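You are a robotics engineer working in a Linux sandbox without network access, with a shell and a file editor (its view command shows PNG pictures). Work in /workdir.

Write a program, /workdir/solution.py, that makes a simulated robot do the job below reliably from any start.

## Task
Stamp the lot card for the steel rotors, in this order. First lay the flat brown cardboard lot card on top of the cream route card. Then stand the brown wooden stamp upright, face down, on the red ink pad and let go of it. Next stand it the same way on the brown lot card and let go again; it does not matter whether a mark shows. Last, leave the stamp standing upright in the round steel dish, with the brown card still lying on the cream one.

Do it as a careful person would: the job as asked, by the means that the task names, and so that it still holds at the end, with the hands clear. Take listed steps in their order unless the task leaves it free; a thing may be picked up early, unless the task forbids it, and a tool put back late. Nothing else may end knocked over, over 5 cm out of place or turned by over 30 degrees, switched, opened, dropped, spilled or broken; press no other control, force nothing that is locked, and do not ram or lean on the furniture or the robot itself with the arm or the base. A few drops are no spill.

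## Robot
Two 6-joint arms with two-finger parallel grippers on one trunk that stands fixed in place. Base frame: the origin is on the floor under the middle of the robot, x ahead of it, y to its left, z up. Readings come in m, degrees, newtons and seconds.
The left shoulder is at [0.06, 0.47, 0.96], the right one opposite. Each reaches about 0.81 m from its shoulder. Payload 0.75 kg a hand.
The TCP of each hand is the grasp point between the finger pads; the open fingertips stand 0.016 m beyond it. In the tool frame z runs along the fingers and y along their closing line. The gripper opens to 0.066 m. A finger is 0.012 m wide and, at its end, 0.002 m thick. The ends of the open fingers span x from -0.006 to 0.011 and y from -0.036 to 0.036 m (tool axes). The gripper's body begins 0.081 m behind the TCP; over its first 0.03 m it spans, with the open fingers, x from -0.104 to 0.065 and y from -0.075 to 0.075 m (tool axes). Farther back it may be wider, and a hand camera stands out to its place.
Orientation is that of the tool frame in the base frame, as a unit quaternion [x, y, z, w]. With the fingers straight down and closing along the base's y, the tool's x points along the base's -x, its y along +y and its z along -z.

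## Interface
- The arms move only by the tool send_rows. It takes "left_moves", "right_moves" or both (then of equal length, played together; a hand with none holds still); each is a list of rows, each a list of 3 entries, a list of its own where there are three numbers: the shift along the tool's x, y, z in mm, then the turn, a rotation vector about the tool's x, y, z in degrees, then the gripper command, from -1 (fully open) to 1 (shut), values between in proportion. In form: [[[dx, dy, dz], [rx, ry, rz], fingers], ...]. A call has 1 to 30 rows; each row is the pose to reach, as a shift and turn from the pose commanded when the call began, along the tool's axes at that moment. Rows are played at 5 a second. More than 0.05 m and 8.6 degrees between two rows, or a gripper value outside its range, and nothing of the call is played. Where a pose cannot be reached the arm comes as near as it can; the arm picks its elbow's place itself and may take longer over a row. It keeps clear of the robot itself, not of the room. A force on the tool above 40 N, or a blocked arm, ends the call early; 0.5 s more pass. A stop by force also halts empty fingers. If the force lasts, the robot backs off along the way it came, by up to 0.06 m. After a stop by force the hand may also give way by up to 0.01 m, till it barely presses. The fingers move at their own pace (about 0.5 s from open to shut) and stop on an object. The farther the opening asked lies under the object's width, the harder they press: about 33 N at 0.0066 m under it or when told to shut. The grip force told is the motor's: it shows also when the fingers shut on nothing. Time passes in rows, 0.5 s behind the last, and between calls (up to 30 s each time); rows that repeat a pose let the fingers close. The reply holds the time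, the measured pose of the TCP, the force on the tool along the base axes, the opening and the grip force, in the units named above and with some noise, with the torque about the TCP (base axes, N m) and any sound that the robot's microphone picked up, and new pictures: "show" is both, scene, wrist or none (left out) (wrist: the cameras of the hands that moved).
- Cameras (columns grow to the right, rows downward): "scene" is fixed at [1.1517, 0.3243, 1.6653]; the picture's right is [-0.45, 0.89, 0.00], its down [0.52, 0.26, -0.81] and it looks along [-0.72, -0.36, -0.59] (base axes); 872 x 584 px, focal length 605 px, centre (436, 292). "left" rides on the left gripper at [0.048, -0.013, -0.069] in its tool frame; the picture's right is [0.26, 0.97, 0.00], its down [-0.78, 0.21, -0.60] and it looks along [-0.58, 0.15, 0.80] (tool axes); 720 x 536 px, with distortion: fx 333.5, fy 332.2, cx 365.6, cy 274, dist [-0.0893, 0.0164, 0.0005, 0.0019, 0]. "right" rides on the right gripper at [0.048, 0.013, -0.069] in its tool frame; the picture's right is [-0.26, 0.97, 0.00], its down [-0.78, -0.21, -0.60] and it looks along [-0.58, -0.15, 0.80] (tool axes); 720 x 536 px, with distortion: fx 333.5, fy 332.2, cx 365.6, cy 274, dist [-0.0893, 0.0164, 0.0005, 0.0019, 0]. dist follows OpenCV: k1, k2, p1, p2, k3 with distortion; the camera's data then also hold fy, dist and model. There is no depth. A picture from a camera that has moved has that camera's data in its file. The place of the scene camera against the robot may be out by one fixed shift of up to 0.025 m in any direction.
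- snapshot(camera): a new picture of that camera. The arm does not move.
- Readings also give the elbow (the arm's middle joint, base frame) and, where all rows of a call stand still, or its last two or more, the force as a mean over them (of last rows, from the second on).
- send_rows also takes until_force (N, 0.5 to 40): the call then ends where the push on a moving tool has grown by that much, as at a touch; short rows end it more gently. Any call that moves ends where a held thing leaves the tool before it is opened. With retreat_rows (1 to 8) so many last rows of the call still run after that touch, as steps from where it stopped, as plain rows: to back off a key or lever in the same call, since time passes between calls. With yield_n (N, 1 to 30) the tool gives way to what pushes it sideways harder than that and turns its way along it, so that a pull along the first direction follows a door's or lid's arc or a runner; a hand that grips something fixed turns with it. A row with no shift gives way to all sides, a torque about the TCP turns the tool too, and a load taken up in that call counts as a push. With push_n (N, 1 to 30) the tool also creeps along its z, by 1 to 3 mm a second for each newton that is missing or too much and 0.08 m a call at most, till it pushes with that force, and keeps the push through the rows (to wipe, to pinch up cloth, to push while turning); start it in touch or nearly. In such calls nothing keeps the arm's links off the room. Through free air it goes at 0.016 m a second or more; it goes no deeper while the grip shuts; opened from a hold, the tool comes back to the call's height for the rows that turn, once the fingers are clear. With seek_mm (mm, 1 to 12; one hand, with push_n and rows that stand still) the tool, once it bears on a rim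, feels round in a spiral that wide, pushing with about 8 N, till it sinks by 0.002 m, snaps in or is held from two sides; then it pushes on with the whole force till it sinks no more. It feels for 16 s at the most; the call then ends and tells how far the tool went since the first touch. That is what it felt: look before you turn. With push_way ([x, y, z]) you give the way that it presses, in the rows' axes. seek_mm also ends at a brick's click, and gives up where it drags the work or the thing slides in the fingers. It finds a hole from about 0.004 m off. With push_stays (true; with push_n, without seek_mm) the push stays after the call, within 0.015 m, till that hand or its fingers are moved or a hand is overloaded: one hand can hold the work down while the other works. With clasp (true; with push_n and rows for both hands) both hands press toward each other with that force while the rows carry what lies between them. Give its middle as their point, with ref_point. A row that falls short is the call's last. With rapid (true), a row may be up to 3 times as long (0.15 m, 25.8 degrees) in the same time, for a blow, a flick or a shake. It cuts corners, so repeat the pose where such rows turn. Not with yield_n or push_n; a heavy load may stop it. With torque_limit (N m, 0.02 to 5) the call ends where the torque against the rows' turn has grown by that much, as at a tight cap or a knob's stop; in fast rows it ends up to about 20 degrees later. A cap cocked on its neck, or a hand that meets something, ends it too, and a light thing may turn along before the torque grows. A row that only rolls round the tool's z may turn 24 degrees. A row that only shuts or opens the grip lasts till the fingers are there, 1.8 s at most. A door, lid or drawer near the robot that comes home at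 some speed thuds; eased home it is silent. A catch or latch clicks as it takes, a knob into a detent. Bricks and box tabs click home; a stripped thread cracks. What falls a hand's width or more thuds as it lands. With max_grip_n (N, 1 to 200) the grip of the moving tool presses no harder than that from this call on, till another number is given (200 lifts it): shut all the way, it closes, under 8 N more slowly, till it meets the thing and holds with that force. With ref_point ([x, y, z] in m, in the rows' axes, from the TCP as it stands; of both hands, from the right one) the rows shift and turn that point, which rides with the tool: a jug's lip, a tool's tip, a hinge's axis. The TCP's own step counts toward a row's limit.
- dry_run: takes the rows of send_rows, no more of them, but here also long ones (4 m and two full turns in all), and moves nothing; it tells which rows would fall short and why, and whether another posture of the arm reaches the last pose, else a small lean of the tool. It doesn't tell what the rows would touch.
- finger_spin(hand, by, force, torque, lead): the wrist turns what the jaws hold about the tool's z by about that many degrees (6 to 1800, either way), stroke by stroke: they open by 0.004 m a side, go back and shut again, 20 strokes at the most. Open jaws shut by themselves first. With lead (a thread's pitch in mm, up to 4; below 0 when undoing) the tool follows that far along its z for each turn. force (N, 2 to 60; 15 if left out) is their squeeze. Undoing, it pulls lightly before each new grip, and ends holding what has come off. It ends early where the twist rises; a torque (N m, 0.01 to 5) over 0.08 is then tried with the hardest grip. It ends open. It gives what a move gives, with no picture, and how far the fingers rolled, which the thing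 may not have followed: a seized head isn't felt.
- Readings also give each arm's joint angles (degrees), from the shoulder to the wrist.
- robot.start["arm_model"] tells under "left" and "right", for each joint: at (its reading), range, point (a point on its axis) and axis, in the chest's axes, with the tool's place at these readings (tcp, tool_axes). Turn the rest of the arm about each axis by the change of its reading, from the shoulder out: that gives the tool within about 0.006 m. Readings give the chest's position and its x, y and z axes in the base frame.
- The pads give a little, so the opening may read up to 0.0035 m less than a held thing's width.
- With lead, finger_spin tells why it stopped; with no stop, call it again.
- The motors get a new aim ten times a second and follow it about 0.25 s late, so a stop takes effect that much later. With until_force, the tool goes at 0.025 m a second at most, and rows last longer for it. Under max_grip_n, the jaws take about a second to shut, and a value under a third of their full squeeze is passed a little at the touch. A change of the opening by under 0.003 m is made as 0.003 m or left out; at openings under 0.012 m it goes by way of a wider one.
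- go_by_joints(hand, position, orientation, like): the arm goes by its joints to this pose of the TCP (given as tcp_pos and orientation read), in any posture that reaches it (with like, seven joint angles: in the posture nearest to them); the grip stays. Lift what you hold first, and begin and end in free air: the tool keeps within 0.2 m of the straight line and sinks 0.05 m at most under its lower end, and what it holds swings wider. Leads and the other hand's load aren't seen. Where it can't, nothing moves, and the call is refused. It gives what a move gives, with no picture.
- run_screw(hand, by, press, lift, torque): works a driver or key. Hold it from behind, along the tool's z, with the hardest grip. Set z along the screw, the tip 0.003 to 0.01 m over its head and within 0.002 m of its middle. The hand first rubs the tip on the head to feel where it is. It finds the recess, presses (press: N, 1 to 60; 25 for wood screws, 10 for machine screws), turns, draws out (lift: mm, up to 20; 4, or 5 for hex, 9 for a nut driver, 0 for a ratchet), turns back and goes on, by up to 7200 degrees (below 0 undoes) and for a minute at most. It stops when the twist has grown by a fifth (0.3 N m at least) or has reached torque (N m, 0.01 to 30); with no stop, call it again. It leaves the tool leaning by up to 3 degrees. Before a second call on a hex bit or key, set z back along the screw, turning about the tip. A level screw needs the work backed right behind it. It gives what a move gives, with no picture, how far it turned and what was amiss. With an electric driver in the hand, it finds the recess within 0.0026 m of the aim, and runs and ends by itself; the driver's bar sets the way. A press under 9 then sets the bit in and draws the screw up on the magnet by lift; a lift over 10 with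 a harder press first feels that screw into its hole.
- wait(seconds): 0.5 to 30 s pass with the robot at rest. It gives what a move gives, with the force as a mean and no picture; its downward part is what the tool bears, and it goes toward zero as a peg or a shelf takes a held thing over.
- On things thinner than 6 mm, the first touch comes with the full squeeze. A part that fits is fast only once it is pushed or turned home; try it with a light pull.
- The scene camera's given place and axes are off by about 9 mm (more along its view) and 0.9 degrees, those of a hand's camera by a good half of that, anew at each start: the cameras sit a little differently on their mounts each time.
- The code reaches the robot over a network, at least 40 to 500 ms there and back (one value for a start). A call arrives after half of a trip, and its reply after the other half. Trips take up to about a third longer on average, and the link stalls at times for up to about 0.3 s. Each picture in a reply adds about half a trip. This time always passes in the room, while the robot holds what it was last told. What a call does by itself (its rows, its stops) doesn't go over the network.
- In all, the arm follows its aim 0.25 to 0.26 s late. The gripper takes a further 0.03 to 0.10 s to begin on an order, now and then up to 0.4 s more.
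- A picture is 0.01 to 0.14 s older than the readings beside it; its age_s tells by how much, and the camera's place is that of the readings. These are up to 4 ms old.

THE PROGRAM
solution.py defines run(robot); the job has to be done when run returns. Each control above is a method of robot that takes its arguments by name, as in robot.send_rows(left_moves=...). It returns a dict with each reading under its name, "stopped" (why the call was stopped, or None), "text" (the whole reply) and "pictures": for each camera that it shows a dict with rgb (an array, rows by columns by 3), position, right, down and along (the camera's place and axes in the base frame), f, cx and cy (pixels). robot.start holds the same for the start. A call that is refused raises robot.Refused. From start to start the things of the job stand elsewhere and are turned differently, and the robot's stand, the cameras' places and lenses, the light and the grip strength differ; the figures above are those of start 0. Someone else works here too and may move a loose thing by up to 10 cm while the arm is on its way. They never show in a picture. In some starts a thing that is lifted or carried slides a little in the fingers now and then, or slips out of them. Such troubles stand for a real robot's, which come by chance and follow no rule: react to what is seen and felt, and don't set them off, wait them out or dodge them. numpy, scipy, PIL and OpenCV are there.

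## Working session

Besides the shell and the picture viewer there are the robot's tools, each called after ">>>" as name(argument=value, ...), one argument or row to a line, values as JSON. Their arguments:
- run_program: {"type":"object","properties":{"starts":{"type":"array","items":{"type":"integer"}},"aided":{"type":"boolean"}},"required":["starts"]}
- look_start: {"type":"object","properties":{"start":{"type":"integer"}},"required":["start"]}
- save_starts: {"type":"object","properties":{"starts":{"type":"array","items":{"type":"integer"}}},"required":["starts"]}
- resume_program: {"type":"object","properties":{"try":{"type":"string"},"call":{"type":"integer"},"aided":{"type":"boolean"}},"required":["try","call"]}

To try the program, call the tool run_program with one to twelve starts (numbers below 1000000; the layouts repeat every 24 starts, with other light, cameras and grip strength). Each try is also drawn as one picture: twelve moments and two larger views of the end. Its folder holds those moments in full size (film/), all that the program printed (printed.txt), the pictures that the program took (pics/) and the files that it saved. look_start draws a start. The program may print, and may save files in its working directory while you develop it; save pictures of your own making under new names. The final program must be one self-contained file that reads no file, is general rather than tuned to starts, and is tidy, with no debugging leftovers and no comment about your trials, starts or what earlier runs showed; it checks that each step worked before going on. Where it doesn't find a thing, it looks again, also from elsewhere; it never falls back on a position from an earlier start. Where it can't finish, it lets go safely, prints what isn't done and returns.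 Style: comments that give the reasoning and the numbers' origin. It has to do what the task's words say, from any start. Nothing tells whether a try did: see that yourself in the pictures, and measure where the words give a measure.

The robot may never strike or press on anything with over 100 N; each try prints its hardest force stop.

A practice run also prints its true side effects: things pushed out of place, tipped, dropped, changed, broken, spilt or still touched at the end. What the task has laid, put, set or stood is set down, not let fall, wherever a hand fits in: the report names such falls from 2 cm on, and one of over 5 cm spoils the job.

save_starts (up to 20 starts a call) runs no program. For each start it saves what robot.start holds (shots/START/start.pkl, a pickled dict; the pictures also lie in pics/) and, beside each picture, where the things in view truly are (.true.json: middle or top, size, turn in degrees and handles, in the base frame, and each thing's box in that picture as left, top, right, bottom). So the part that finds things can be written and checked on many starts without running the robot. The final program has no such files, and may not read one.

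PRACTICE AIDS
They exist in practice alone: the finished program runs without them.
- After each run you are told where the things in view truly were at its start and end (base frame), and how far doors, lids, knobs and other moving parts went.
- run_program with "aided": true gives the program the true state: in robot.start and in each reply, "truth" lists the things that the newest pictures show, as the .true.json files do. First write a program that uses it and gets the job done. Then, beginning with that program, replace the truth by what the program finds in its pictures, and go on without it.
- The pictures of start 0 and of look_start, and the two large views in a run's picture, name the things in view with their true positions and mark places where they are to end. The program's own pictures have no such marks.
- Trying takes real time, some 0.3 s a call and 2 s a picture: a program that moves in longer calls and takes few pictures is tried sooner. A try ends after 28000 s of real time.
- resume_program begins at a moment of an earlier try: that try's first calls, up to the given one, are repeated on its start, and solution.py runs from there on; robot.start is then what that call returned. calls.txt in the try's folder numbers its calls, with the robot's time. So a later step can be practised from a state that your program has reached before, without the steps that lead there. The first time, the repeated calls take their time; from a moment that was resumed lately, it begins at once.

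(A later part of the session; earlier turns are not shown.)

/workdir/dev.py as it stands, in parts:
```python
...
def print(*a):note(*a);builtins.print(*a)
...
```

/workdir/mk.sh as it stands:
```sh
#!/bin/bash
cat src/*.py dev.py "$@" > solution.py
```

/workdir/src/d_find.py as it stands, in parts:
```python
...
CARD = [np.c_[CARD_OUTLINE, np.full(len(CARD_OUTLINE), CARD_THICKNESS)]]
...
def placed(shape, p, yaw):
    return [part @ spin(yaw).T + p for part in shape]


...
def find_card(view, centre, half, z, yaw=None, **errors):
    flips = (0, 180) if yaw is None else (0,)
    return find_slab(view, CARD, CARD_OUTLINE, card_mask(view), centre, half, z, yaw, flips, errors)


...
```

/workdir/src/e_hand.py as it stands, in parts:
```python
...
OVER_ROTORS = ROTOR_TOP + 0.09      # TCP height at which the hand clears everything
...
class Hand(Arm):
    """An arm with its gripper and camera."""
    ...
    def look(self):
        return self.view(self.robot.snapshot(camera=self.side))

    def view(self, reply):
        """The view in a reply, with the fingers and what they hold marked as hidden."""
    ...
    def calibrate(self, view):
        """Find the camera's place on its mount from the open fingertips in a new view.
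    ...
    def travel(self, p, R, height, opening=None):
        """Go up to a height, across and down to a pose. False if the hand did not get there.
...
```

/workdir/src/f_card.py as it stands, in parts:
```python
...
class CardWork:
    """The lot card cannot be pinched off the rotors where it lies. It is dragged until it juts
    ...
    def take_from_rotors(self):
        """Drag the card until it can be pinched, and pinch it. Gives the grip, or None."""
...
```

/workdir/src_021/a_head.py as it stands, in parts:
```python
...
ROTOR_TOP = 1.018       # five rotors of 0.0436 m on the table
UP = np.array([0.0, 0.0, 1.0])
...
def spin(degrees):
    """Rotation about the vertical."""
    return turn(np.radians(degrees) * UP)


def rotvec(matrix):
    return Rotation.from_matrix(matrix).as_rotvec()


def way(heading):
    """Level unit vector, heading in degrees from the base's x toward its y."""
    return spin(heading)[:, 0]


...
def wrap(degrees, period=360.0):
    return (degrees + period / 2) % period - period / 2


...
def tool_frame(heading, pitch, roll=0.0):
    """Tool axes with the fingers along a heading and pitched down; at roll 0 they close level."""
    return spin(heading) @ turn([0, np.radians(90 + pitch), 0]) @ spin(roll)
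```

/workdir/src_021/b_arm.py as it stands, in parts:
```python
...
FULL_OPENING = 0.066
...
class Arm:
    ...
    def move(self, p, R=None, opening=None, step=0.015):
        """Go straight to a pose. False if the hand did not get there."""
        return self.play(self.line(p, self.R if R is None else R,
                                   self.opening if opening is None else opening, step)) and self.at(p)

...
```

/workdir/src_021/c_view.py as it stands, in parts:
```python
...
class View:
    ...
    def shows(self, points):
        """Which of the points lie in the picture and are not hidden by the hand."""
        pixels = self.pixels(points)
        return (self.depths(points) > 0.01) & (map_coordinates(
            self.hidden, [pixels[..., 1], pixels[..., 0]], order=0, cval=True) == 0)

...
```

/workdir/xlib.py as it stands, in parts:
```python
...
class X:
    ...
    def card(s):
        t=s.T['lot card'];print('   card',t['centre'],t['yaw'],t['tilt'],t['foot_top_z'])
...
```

View /workdir/pics/m.png

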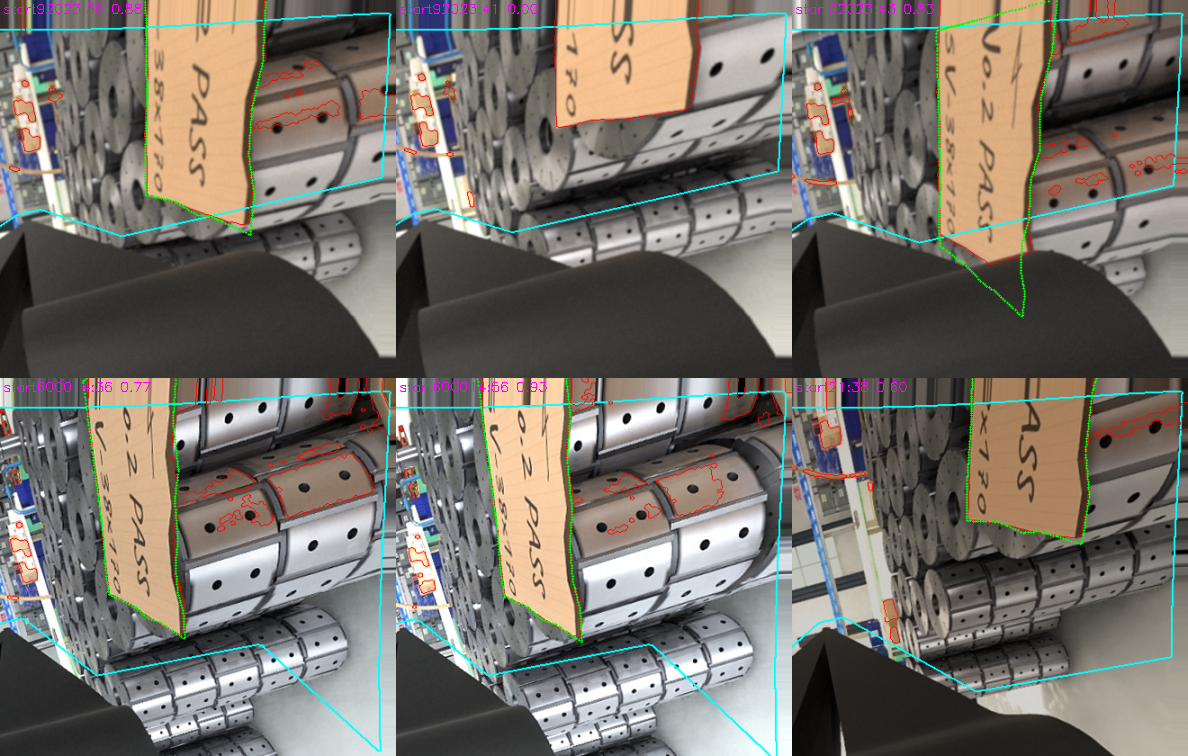

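```bash
cd /workdir && cat > e11.py <<'E'
def test(robot):
    left,hand=Hand(robot,'left'),Hand(robot,'right');left.other,hand.other=hand,left
    hand.calibrate(hand.view(robot.start));W=CardWork(hand)
    def pinch(card,p,offset):
        facing=W.facing(card);ahead,left=way(facing),way(facing+90)
        hand.travel(p - 0.07 * ahead + 0.12 * UP, tool_frame(facing, 55, -90), OVER_ROTORS, FULL_OPENING)
        for back,up,side,pitch in((0.10,0.10,-0.045,30),(0.10,0.10,-0.02,30),(0.12,0.085,-0.045,23),(0.12,0.07,-0.045,18),(0.09,0.05,-0.04,14),(0.10,0.03,-0.04,5)):
            hand.move(p-back*ahead+(side-offset)*left+up*UP,tool_frame(facing,pitch,-90))
            f=find_card(hand.look(), card.p, 0.05, ROTOR_TOP, card.yaw, tilt_error=5)
            if not f:print(pitch,'none');continue
            skew=wrap(card.yaw-f.yaw);c=hand.p + spin(skew) @ (f.p - hand.p) -f.view.rise * UP
            O=placed(CARD,f.p,f.yaw)[0]
            print(pitch,'%.2f shown %d'%(f.score,f.view.shows(O).sum()),((c-card.p)@spin(facing)*1000).round(),'skew %.1f'%skew,(np.degrees(rotvec(f.view.lean))@spin(facing))[:2].round(1))
        return True
    W.pinch=pinch;W.take_from_rotors()
E
./mk.sh e11.py
```

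```text
(no output)
```

>>> run_program(
  starts=[92023,600014,19,8],
  aided=true,
)

```text
start 92023: the program ran to its end; ended at 68 s after 45 calls; force stops 0; side effects: none; picture: runs/027_start92023/film.png
truly, at the start (base frame, m): lot card middle [0.659, -0.354, 1.02], turned -90.0 degrees; route card middle [0.35, -0.085, 0.8], turned -84.0 degrees; inspection stamp middle [0.339, 0.074, 0.835], turned 31.0 degrees; ink pad middle [0.497, 0.065, 0.807], turned -167.0 degrees; dish top [0.386, 0.234, 0.814], turned 62.0 degrees; shipping box middle [0.35, 0.43, 0.855], turned -90.0 degrees; large rotor middle [0.532, -0.622, 0.997], turned -85.0 degrees; large rotor middle [0.536, -0.539, 0.997], turned -72.0 degrees; large rotor middle [0.532, -0.622, 0.953], turned -81.0 degrees; large rotor middle [0.537, -0.539, 0.953], turned -56.0 degrees; large rotor middle [0.532, -0.622, 0.909], turned -70.0 degrees; large rotor middle [0.529, -0.456, 0.997], turned -82.0 degrees; bronze bush middle [0.37, -0.552, 0.814], turned -90.0 degrees; bronze bush middle [0.303, -0.502, 0.814], turned -90.0 degrees; scored bush middle [0.275, -0.482, 0.814], turned -90.0 degrees; large rotor middle [0.617, -0.626, 0.997], turned -78.0 degrees
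truly, at the end (base frame, m): lot card middle [0.505, -0.333, 1.02], turned -85.0 degrees; route card middle [0.35, -0.085, 0.8], turned -84.0 degrees; inspection stamp middle [0.339, 0.074, 0.835], turned 31.0 degrees; ink pad middle [0.497, 0.065, 0.807], turned -167.0 degrees; dish top [0.386, 0.234, 0.814], turned 62.0 degrees; large rotor middle [0.522, -0.292, 0.997], turned -57.0 degrees; large rotor middle [0.522, -0.291, 0.953], turned -86.0 degrees; large rotor middle [0.537, -0.374, 0.997], turned -60.0 degrees; large rotor middle [0.537, -0.373, 0.953], turned -88.0 degrees; large rotor middle [0.522, -0.292, 0.909], turned -76.0 degrees; large rotor middle [0.529, -0.456, 0.997], turned -82.0 degrees; large rotor middle [0.537, -0.373, 0.909], turned -58.0 degrees; open carton middle [0.36, -0.422, 0.861], turned -90.0 degrees; bronze bush middle [0.368, -0.352, 0.814], turned -90.0 degrees; large rotor middle [0.53, -0.456, 0.953], turned -72.0 degrees; large rotor middle [0.522, -0.292, 0.866], turned -72.0 degrees
30 0.94 shown 17 [-5.  1. -1.] skew -3.2 [-3.2  3. ]
30 0.94 shown 17 [-7.  2.  0.] skew -3.2 [-3.   2.9]
23 0.94 shown 17 [-6.  1. -2.] skew -3.7 [-3.4  2.6]
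18 0.94 shown 17 [-8.  2. -2.] skew -3.8 [-3.1  2.7]
14 0.94 shown 17 [-7.  5. -2.] skew -4.2 [-3.1  2.5]
5 0.89 shown 17 [ 1.  4. -6.] skew -5.2 [-3.2  2.5]

start 600014: the program ran to its end; ended at 65 s after 45 calls; force stops 0; side effects: none; picture: runs/027_start600014/film.png
truly, at the start (base frame, m): lot card middle [0.709, -0.454, 1.02], turned -90.0 degrees; route card middle [0.4, -0.185, 0.8], turned -84.0 degrees; inspection stamp middle [0.407, -0.046, 0.835], turned 64.0 degrees; ink pad middle [0.52, 0.06, 0.807], turned -55.0 degrees; dish top [0.357, 0.151, 0.814], turned -2.0 degrees; shipping box middle [0.4, 0.33, 0.855], turned -90.0 degrees; scored bush middle [0.326, -0.582, 0.814], turned -90.0 degrees; bronze bush middle [0.353, -0.602, 0.814], turned -90.0 degrees; large rotor middle [0.582, -0.722, 0.997], turned -85.0 degrees; bronze bush middle [0.42, -0.652, 0.814], turned -90.0 degrees; large rotor middle [0.587, -0.639, 0.997], turned -72.0 degrees; open carton middle [0.411, -0.522, 0.861], turned -90.0 degrees; large rotor middle [0.582, -0.722, 0.953], turned -81.0 degrees; bronze bush middle [0.359, -0.502, 0.814], turned -90.0 degrees; large rotor middle [0.579, -0.556, 0.997], turned -82.0 degrees; right parts cupboard door middle [0.329, 0.768, 0.92], turned to 0.0 degrees (shut 0.0, open 105.0)
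truly, at the end (base frame, m): lot card middle [0.555, -0.437, 1.02], turned -95.0 degrees; route card middle [0.4, -0.185, 0.8], turned -84.0 degrees; inspection stamp middle [0.407, -0.046, 0.835], turned 64.0 degrees; ink pad middle [0.52, 0.06, 0.807], turned -55.0 degrees; dish top [0.357, 0.151, 0.814], turned -2.0 degrees; large rotor middle [0.572, -0.391, 0.997], turned -57.0 degrees; large rotor middle [0.572, -0.391, 0.953], turned -86.0 degrees; large rotor middle [0.587, -0.474, 0.997], turned -60.0 degrees; large rotor middle [0.587, -0.473, 0.953], turned -88.0 degrees; large rotor middle [0.572, -0.392, 0.909], turned -76.0 degrees; large rotor middle [0.587, -0.473, 0.909], turned -58.0 degrees; large rotor middle [0.579, -0.556, 0.997], turned -82.0 degrees; bronze bush middle [0.418, -0.452, 0.814], turned -90.0 degrees; open carton middle [0.411, -0.522, 0.861], turned -90.0 degrees; large rotor middle [0.58, -0.556, 0.953], turned -72.0 degrees; large rotor middle [0.655, -0.396, 0.997], turned -60.0 degrees
truly, parts that move: right parts cupboard door turns from 0 (shut) to 105 (open) degrees: 0 at the start, 0 to 0 on the way, 0 at the end
30 0.92 shown 17 [-6. 16. 10.] skew -2.1 [0.4 6.6]
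30 0.95 shown 17 [-6. 16.  9.] skew -2.2 [0.2 6.8]
23 0.94 shown 17 [-8. 18. 10.] skew -2.6 [-0.1  6.4]
18 none
14 none
5 none

start 19: the program ran to its end; ended at 65 s after 47 calls; force stops 0; side effects: none; picture: runs/027_start19/film.png
truly, at the start (base frame, m): lot card middle [0.659, -0.454, 1.02], turned -90.0 degrees; route card middle [0.35, -0.185, 0.8], turned -84.0 degrees; inspection stamp middle [0.355, -0.083, 0.835], turned 34.0 degrees; ink pad middle [0.471, -0.079, 0.807], turned -10.0 degrees; dish top [0.381, 0.132, 0.814], turned -36.0 degrees; shipping box middle [0.35, 0.33, 0.855], turned -90.0 degrees; scored bush middle [0.276, -0.582, 0.814], turned -90.0 degrees; bronze bush middle [0.303, -0.602, 0.814], turned -90.0 degrees; large rotor middle [0.532, -0.722, 0.997], turned -85.0 degrees; large rotor middle [0.537, -0.639, 0.997], turned -72.0 degrees; bronze bush middle [0.37, -0.652, 0.814], turned -90.0 degrees; large rotor middle [0.532, -0.722, 0.953], turned -81.0 degrees; open carton middle [0.361, -0.522, 0.861], turned -90.0 degrees; large rotor middle [0.529, -0.556, 0.997], turned -82.0 degrees; large rotor middle [0.537, -0.639, 0.953], turned -56.0 degrees; bronze bush middle [0.309, -0.502, 0.814], turned -90.0 degrees
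truly, at the end (base frame, m): lot card middle [0.507, -0.51, 1.02], turned -85.0 degrees; route card middle [0.35, -0.185, 0.8], turned -84.0 degrees; inspection stamp middle [0.355, -0.083, 0.835], turned 34.0 degrees; ink pad middle [0.471, -0.079, 0.807], turned -10.0 degrees; dish top [0.381, 0.132, 0.814], turned -36.0 degrees; large rotor middle [0.537, -0.474, 0.997], turned -60.0 degrees; large rotor middle [0.522, -0.391, 0.997], turned -57.0 degrees; large rotor middle [0.529, -0.556, 0.997], turned -82.0 degrees; large rotor middle [0.537, -0.473, 0.953], turned -88.0 degrees; large rotor middle [0.522, -0.391, 0.953], turned -86.0 degrees; large rotor middle [0.53, -0.556, 0.953], turned -72.0 degrees; open carton middle [0.361, -0.522, 0.861], turned -90.0 degrees; large rotor middle [0.537, -0.473, 0.909], turned -58.0 degrees; large rotor middle [0.522, -0.392, 0.909], turned -76.0 degrees; large rotor middle [0.53, -0.556, 0.909], turned -69.0 degrees; large rotor middle [0.537, -0.639, 0.997], turned -72.0 degrees
truly, parts that move: right parts cupboard door turns from 0 (shut) to 105 (open) degrees: 0 at the start, 0 to 0 on the way, 0 at the end
30 0.96 shown 17 [ 2. -5. -7.] skew 2.0 [1.9 0.1]
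30 0.95 shown 15 [ 2. -7. -5.] skew 2.0 [ 1.9 -0.3]
23 0.96 shown 17 [ 2. -6. -9.] skew 2.3 [2.  0.1]
18 0.96 shown 17 [ 3. -7. -9.] skew 2.8 [2.2 0.2]
14 0.88 shown 16 [ -4. -26.  -4.] skew 0.5 [ 1.  -0.6]
5 0.92 shown 17 [  7. -12. -10.] skew 3.6 [2.3 0.8]

start 8: the program ran to its end; ended at 65 s after 47 calls; force stops 0; side effects: none; picture: runs/027_start8/film.png
truly, at the start (base frame, m): lot card middle [0.659, -0.254, 1.02], turned -90.0 degrees; route card middle [0.35, 0.015, 0.8], turned -84.0 degrees; inspection stamp middle [0.41, 0.132, 0.835], turned -173.0 degrees; ink pad middle [0.492, 0.106, 0.807], turned -82.0 degrees; dish top [0.397, 0.3, 0.814], turned -126.0 degrees; large rotor middle [0.532, -0.522, 0.997], turned -85.0 degrees; large rotor middle [0.532, -0.522, 0.953], turned -81.0 degrees; large rotor middle [0.537, -0.439, 0.997], turned -72.0 degrees; large rotor middle [0.532, -0.521, 0.909], turned -70.0 degrees; large rotor middle [0.537, -0.439, 0.953], turned -56.0 degrees; large rotor middle [0.617, -0.526, 0.997], turned -78.0 degrees; bronze bush middle [0.37, -0.452, 0.814], turned -90.0 degrees; large rotor middle [0.532, -0.522, 0.866], turned -88.0 degrees; steel parts dish middle [0.397, 0.3, 0.821], turned -126.0 degrees; bronze bush middle [0.303, -0.402, 0.814], turned -90.0 degrees; large rotor middle [0.529, -0.356, 0.997], turned -82.0 degrees
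truly, at the end (base frame, m): lot card middle [0.506, -0.236, 1.02], turned -84.0 degrees; route card middle [0.35, 0.015, 0.8], turned -84.0 degrees; inspection stamp middle [0.41, 0.132, 0.835], turned -173.0 degrees; ink pad middle [0.492, 0.106, 0.807], turned -82.0 degrees; dish top [0.397, 0.3, 0.814], turned -126.0 degrees; large rotor middle [0.522, -0.191, 0.997], turned -57.0 degrees; large rotor middle [0.522, -0.191, 0.953], turned -86.0 degrees; large rotor middle [0.537, -0.274, 0.997], turned -60.0 degrees; large rotor middle [0.537, -0.273, 0.953], turned -88.0 degrees; large rotor middle [0.522, -0.192, 0.909], turned -76.0 degrees; large rotor middle [0.529, -0.356, 0.997], turned -82.0 degrees; large rotor middle [0.537, -0.273, 0.909], turned -58.0 degrees; large rotor middle [0.53, -0.356, 0.953], turned -72.0 degrees; large rotor middle [0.605, -0.196, 0.997], turned -60.0 degrees; large rotor middle [0.522, -0.192, 0.866], turned -72.0 degrees; open carton middle [0.361, -0.322, 0.861], turned -90.0 degrees
30 0.96 shown 17 [-11.  -0.  -2.] skew -4.3 [-5.2  2.7]
30 0.97 shown 17 [-14.  -1.  -2.] skew -4.8 [-5.3  2.8]
23 0.95 shown 17 [-12.  -2.  -3.] skew -5.1 [-5.4  2.6]
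18 0.95 shown 17 [-12.  -1.  -4.] skew -5.4 [-5.4  2.4]
14 0.93 shown 17 [-12.   3.  -3.] skew -5.6 [-5.3  2.2]
5 0.92 shown 17 [-5.  1. -6.] skew -7.4 [-5.4  2.3]
```

```bash
cd /workdir; wc -l src/*.py; cat src/a_head.py src/b_arm.py src/c_view.py
```

```text
   62 src/a_head.py
  110 src/b_arm.py
  125 src/c_view.py
  276 src/d_find.py
  152 src/e_hand.py
  279 src/f_card.py
  225 src/g_stamp.py
   27 src/h_run.py
 1256 total
"""Lay the lot card on the route card, ink the stamp, stamp the card, put the stamp in the dish."""
import copy
import itertools
from collections import namedtuple

import cv2
import numpy as np
from scipy.ndimage import binary_fill_holes, map_coordinates
from scipy.optimize import least_squares, minimize
from scipy.spatial.transform import Rotation

# Heights over the floor (m), measured in the pictures.
TABLE = 0.800
ROTOR_TOP = 1.018       # five rotors of 0.0436 m on the table
UP = np.array([0.0, 0.0, 1.0])


class Trouble(Exception):
    """A step cannot be finished."""


def turn(vector):
    """Rotation matrix of a rotation vector in radians."""
    return cv2.Rodrigues(np.asarray(vector, float))[0]


def spin(degrees):
    """Rotation about the vertical."""
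    return turn(np.radians(degrees) * UP)


def rotvec(matrix):
    return Rotation.from_matrix(matrix).as_rotvec()


def way(heading):
    """Level unit vector, heading in degrees from the base's x toward its y."""
    return spin(heading)[:, 0]


def heading_of(vector):
    return np.degrees(np.arctan2(vector[1], vector[0]))


def wrap(degrees, period=360.0):
    return (degrees + period / 2) % period - period / 2


def gap(a, b):
    """Distance of two points as seen from above."""
    return np.hypot(a[0] - b[0], a[1] - b[1])


def at_height(point, z):
    return np.array([point[0], point[1], z])


def tool_frame(heading, pitch, roll=0.0):
    """Tool axes with the fingers along a heading and pitched down; at roll 0 they close level."""
    return spin(heading) @ turn([0, np.radians(90 + pitch), 0]) @ spin(roll)


# ---------------------------------------------------------------------------------- the arms

UPPER_ARM, FOREARM, HAND = 0.3058, 0.300, 0.200     # lengths between the axes of arm_model
FULL_OPENING = 0.066
# Joint limits of arm_model less a margin, with the shoulder and elbow counted from the straight
# arm (11.2 degrees off their readings). The elbow stays bent: from about 25 degrees down, the
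# joints' friction alone reads as the 40 N that stop a move.
JOINT_MIN = np.array([-165, -85, 33, -165, 12, -165])
JOINT_MAX = np.array([165, 77, 155, 165, 122, 165])
LEAST_ELBOW = 28.0


class Arm:
    """One arm, moved in the poses that it reads and with its joints' lag made up for."""

    def __init__(self, robot, side):
        self.robot, self.side = robot, side
        self.shoulder = np.add(robot.start["chest position"],
                               robot.start["arm_model"][side]["point"][1])
        self.q = None
        self.read(robot.start)
        self.lag = np.zeros(6)          # commanded less measured joint angles
        self.opening = FULL_OPENING     # as commanded

    def read(self, reply):
        self.p = np.array(reply[self.side + "_tcp_pos"])
        self.R = Rotation.from_quat(reply[self.side + "_orientation"]).as_matrix()
        self.width = reply[self.side + "_gripper_width"]
        self.q = self.joints(self.p, self.R)

    def joints(self, p, R, least_elbow=0.0):
        """Joint angles for a tool pose, elbow up; a pose out of reach is drawn toward the shoulder."""
        wrist = p - HAND * R[:, 2] - self.shoulder
        cosine = (wrist @ wrist - UPPER_ARM ** 2 - FOREARM ** 2) / (2 * UPPER_ARM * FOREARM)
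        elbow = np.arccos(np.clip(cosine, -1, np.cos(np.radians(least_elbow))))
        lean = (np.arctan2(np.hypot(wrist[0], wrist[1]), wrist[2])
                - np.arctan2(FOREARM * np.sin(elbow), UPPER_ARM + FOREARM * np.cos(elbow)))
        swing = np.arctan2(wrist[1], wrist[0])
        W = (turn([0, 0, swing]) @ turn([0, lean + elbow, 0])).T @ R
        return np.degrees([swing, lean, elbow, np.arctan2(W[1, 2], W[0, 2]),
                           np.arccos(np.clip(W[2, 2], -1, 1)), np.arctan2(W[2, 1], -W[2, 0])])

    def pose(self, q):
        upper = spin(q[0]) @ turn([0, np.radians(q[1]), 0])
        fore = upper @ turn([0, np.radians(q[2]), 0])
        R = fore @ spin(q[3]) @ turn([0, np.radians(q[4]), 0]) @ spin(q[5])
        return self.shoulder + UPPER_ARM * upper[:, 2] + FOREARM * fore[:, 2] + HAND * R[:, 2], R

    def reaches(self, p, R):
        q = self.joints(p, R)
        return bool(np.all(q > JOINT_MIN) and np.all(q < JOINT_MAX))

    @staticmethod
    def lag_band(q):
        """How far each joint trails its command going backward and forward (degrees, measured
        in free air). The shoulder's friction and sag grow with the wrist's distance."""
        out = (UPPER_ARM * np.sin(np.radians(q[1])) + FOREARM * np.sin(np.radians(q[1] + q[2])))
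        return (np.array([-0.2, 0.2 - 5.2 * out, -0.65, -0.15, -0.35, -0.25]),
                np.array([0.2, 1.05 - 2.0 * out, 0.65, 0.15, 0.35, 0.25]))

    def play(self, path, touching=False, fixed_lag=None):
        """Pass through (position, axes, opening) samples, one a row. False if a stop ended it."""
        while path:
            q, lag = self.q, self.lag
            start = last = self.pose(q + lag)
            rows = []
            while path and len(rows) < 28:
                (p, R, self.opening), path = path[0], path[1:]
                goal = self.joints(p, R, LEAST_ELBOW)
                # A joint that turns back crosses its whole band within 0.4 degrees of travel.
                low, high = self.lag_band(goal) if fixed_lag is None else (fixed_lag, fixed_lag)
                q, lag = goal, np.clip(lag + wrap(goal - q) * (high - low) / 0.4, low, high)
                aim = self.pose(q + lag)
                # Crossing the band can make a row too long for send_rows; it is then split.
                shift, twist = aim[0] - last[0], rotvec(last[1].T @ aim[1])
                parts = 1 + int(max(np.linalg.norm(shift) / 0.049, np.linalg.norm(twist) / 0.149))
                for k in np.arange(1, parts + 1) / parts:
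                    rows.append([(1000 * start[1].T @ (last[0] + k * shift - start[0])).tolist(),
                                 np.degrees(rotvec(start[1].T @ last[1] @ turn(k * twist))).tolist(),
                                 float(1 - 2 * self.opening / FULL_OPENING)])
                last = aim
            reply = self.robot.send_rows(**{self.side + "_moves": rows})
            before = self.q
            self.read(reply)
            if reply["stopped"]:
                self.lag = np.zeros(6)      # a stop sets the command to the measured pose
                return False
            self.lag = wrap(q + lag - self.q)
            if not touching:
                # A joint that has slid freely stands at its band's edge, whatever was reckoned.
                slid = np.abs(wrap(self.q - before)) > 0.5
                self.lag = np.where(slid, lag, np.clip(self.lag, *self.lag_band(self.q)))
        return True

    def line(self, p, R, opening, step, start=None):
        """Samples on the straight way to a pose, at most a step and 6 degrees apart."""
        p0, R0 = start or (self.p, self.R)
        twist = rotvec(R0.T @ R)
        n = 1 + int(max(np.linalg.norm(p - p0) / step, np.degrees(np.linalg.norm(twist)) / 6))
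        return [(p0 + k * (p - p0), R0 @ turn(k * twist), opening) for k in np.arange(1, n + 1) / n]

    def move(self, p, R=None, opening=None, step=0.015):
        """Go straight to a pose. False if the hand did not get there."""
        return self.play(self.line(p, self.R if R is None else R,
                                   self.opening if opening is None else opening, step)) and self.at(p)

    def at(self, p):
        return np.linalg.norm(self.p - p) < 0.02    # in free air it ends within 0.008 m


# ---------------------------------------------------------------------------------- pictures

def box(x, y, z):
    """Corners of a box given by its three spans."""
    return np.array([[a, b, c] for a in x for b in y for c in z], float)


def ring(radius, z, n=24):
    angle = np.arange(n) * 2 * np.pi / n
    return np.stack([radius * np.cos(angle), radius * np.sin(angle), np.full(n, z)], 1)


def disc(radius):
    return cv2.getStructuringElement(cv2.MORPH_ELLIPSE, (2 * radius + 1, 2 * radius + 1))


def grow(mask, radius):
    """Widen a mask by so many pixels, or narrow it if they are below 0."""
    change = cv2.dilate if radius > 0 else cv2.erode
    return change(mask.astype(np.uint8), disc(abs(int(radius)))) > 0


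def sample(image, pixels):
    """Bilinear values of an image at (column, row) points."""
    return map_coordinates(image, [pixels[..., 1], pixels[..., 0]], float, order=1, mode="nearest")


def edge_distance(mask):
    """Distance in pixels from the border of a mask, below 0 inside it."""
    inside = cv2.distanceTransform(mask.astype(np.uint8), cv2.DIST_L2, 5)
    outside = cv2.distanceTransform((~mask).astype(np.uint8), cv2.DIST_L2, 5)
    return cv2.GaussianBlur(np.where(mask, 0.5 - inside, outside - 0.5).clip(-200, 200), (0, 0), 1)


class View:
    """A picture freed of distortion and colour cast, with the place of its camera."""

    def __init__(self, picture, tcp):
        rgb = np.asarray(picture["rgb"], np.uint8)
        K = np.array([[picture["f"], 0, picture["cx"]],
                      [0, picture.get("fy", picture["f"]), picture["cy"]], [0, 0, 1.0]])
        border = 50         # room for what the barrel distortion had pulled into the picture
        self.K = K + [[0, 0, border], [0, 0, border], [0, 0, 0]]
        size = (rgb.shape[1] + 2 * border, rgb.shape[0] + 2 * border)
        u, v = cv2.initUndistortRectifyMap(K, np.array(picture.get("dist", [0.0] * 5), float),
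                                           None, self.K, size, cv2.CV_32FC1)
        self.rgb = cv2.remap(rgb, u, v, cv2.INTER_CUBIC, borderMode=cv2.BORDER_REPLICATE)
        self.hidden = (u < 1) | (v < 1) | (u > rgb.shape[1] - 2) | (v > rgb.shape[0] - 2)
        self.origin = np.array(picture["position"], float)
        self.axes = np.array([picture["right"], picture["down"], picture["along"]], float).T
        self.tcp, self.lean, self.rise = tcp, np.eye(3), 0.0

        # Colour as log(red / green) and log(green / blue), which the brightness leaves alone.
        # Table, steel and fingers are grey and fill most of any picture, so they give the cast.
        smooth = cv2.GaussianBlur(self.rgb.astype(np.float32), (0, 0), 1.0)
        self.bright = smooth.max(2)
        colour = -np.diff(np.log(smooth + 4), axis=2)
        greys, cast = colour[(self.bright > 40) & (self.bright < 250)][::20], np.zeros(2)
        for within in (0.3, 0.15, 0.08):
            near = greys[np.linalg.norm(greys - cast, axis=1) < within]
            cast = np.median(near, 0) if len(near) else cast
        self.red, self.yellow = np.moveaxis(colour - cast, 2, 0)
        self.hue = np.degrees(np.arctan2(self.yellow, self.red))
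        self.strength = np.hypot(self.red, self.yellow) * (self.bright > 25)

    def corrected(self, tilt, rise):
        """The same picture from a hand that is truly tilted about its TCP and higher."""
        view = copy.copy(self)
        view.lean, view.rise = turn([tilt[0], tilt[1], 0]), rise
        view.origin = self.tcp + view.lean @ (self.origin - self.tcp) + rise * UP
        view.axes = view.lean @ self.axes
        return view

    def without(self, parts):
        """The same picture with these parts, and 7 pixels round them, counted as hidden."""
        view = copy.copy(self)
        view.hidden = self.hidden | grow(self.draw(parts), 7)
        return view

    def depths(self, points):
        return (points - self.origin) @ self.axes[:, 2]

    def pixels(self, points):
        local = (points - self.origin) @ self.axes
        return (local[..., :2] / np.maximum(local[..., 2:], 1e-3) * np.diag(self.K)[:2]
                + self.K[:2, 2])

    def shows(self, points):
        """Which of the points lie in the picture and are not hidden by the hand."""
        pixels = self.pixels(points)
        return (self.depths(points) > 0.01) & (map_coordinates(
            self.hidden, [pixels[..., 1], pixels[..., 0]], order=0, cval=True) == 0)

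    def plan(self, image, level):
        """An image of this view laid out on a level grid; also where the grid can be seen."""
        pixels = self.pixels(level).astype(np.float32)
        return cv2.remap(image.astype(np.float32), pixels, None, cv2.INTER_LINEAR), self.shows(level)

    def outlines(self, parts):
        """The outline of each part: a flat polygon as it is, a solid by its convex hull."""
        return [part if np.linalg.matrix_rank(part - part[0], 1e-6) < 3 else
                part[cv2.convexHull(self.pixels(part).astype(np.float32), returnPoints=False)[:, 0]]
                for part in parts]

    def draw(self, parts):
        mask = np.zeros(self.hidden.shape, np.uint8)
        for outline in self.outlines(parts):
            corners = np.round(16 * self.pixels(outline).clip(-1e4, 1e4)).astype(np.int32)
            cv2.fillPoly(mask, [corners], 1, shift=4)
        return mask > 0

    def contour(self, parts, anywhere=False):
        """Points 3 pixels apart on the parts' common silhouette, where it can be seen."""
        points = []
        for outline in self.outlines(parts):
            closed = np.vstack([outline, outline[:1]])
            pixels = self.pixels(closed).clip(-2e3, 2e3)
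            length = np.r_[0, np.cumsum(np.linalg.norm(np.diff(pixels, axis=0), axis=1))]
            steps = np.arange(0, length[-1], 3.0)
            points.append(np.stack([np.interp(steps, length, c) for c in closed.T], 1))
        points = np.vstack(points)
        inner = grow(self.draw(parts), -2).astype(np.float32)
        return points[(self.shows(points) | anywhere) & (sample(inner, self.pixels(points)) < 0.5)]
```

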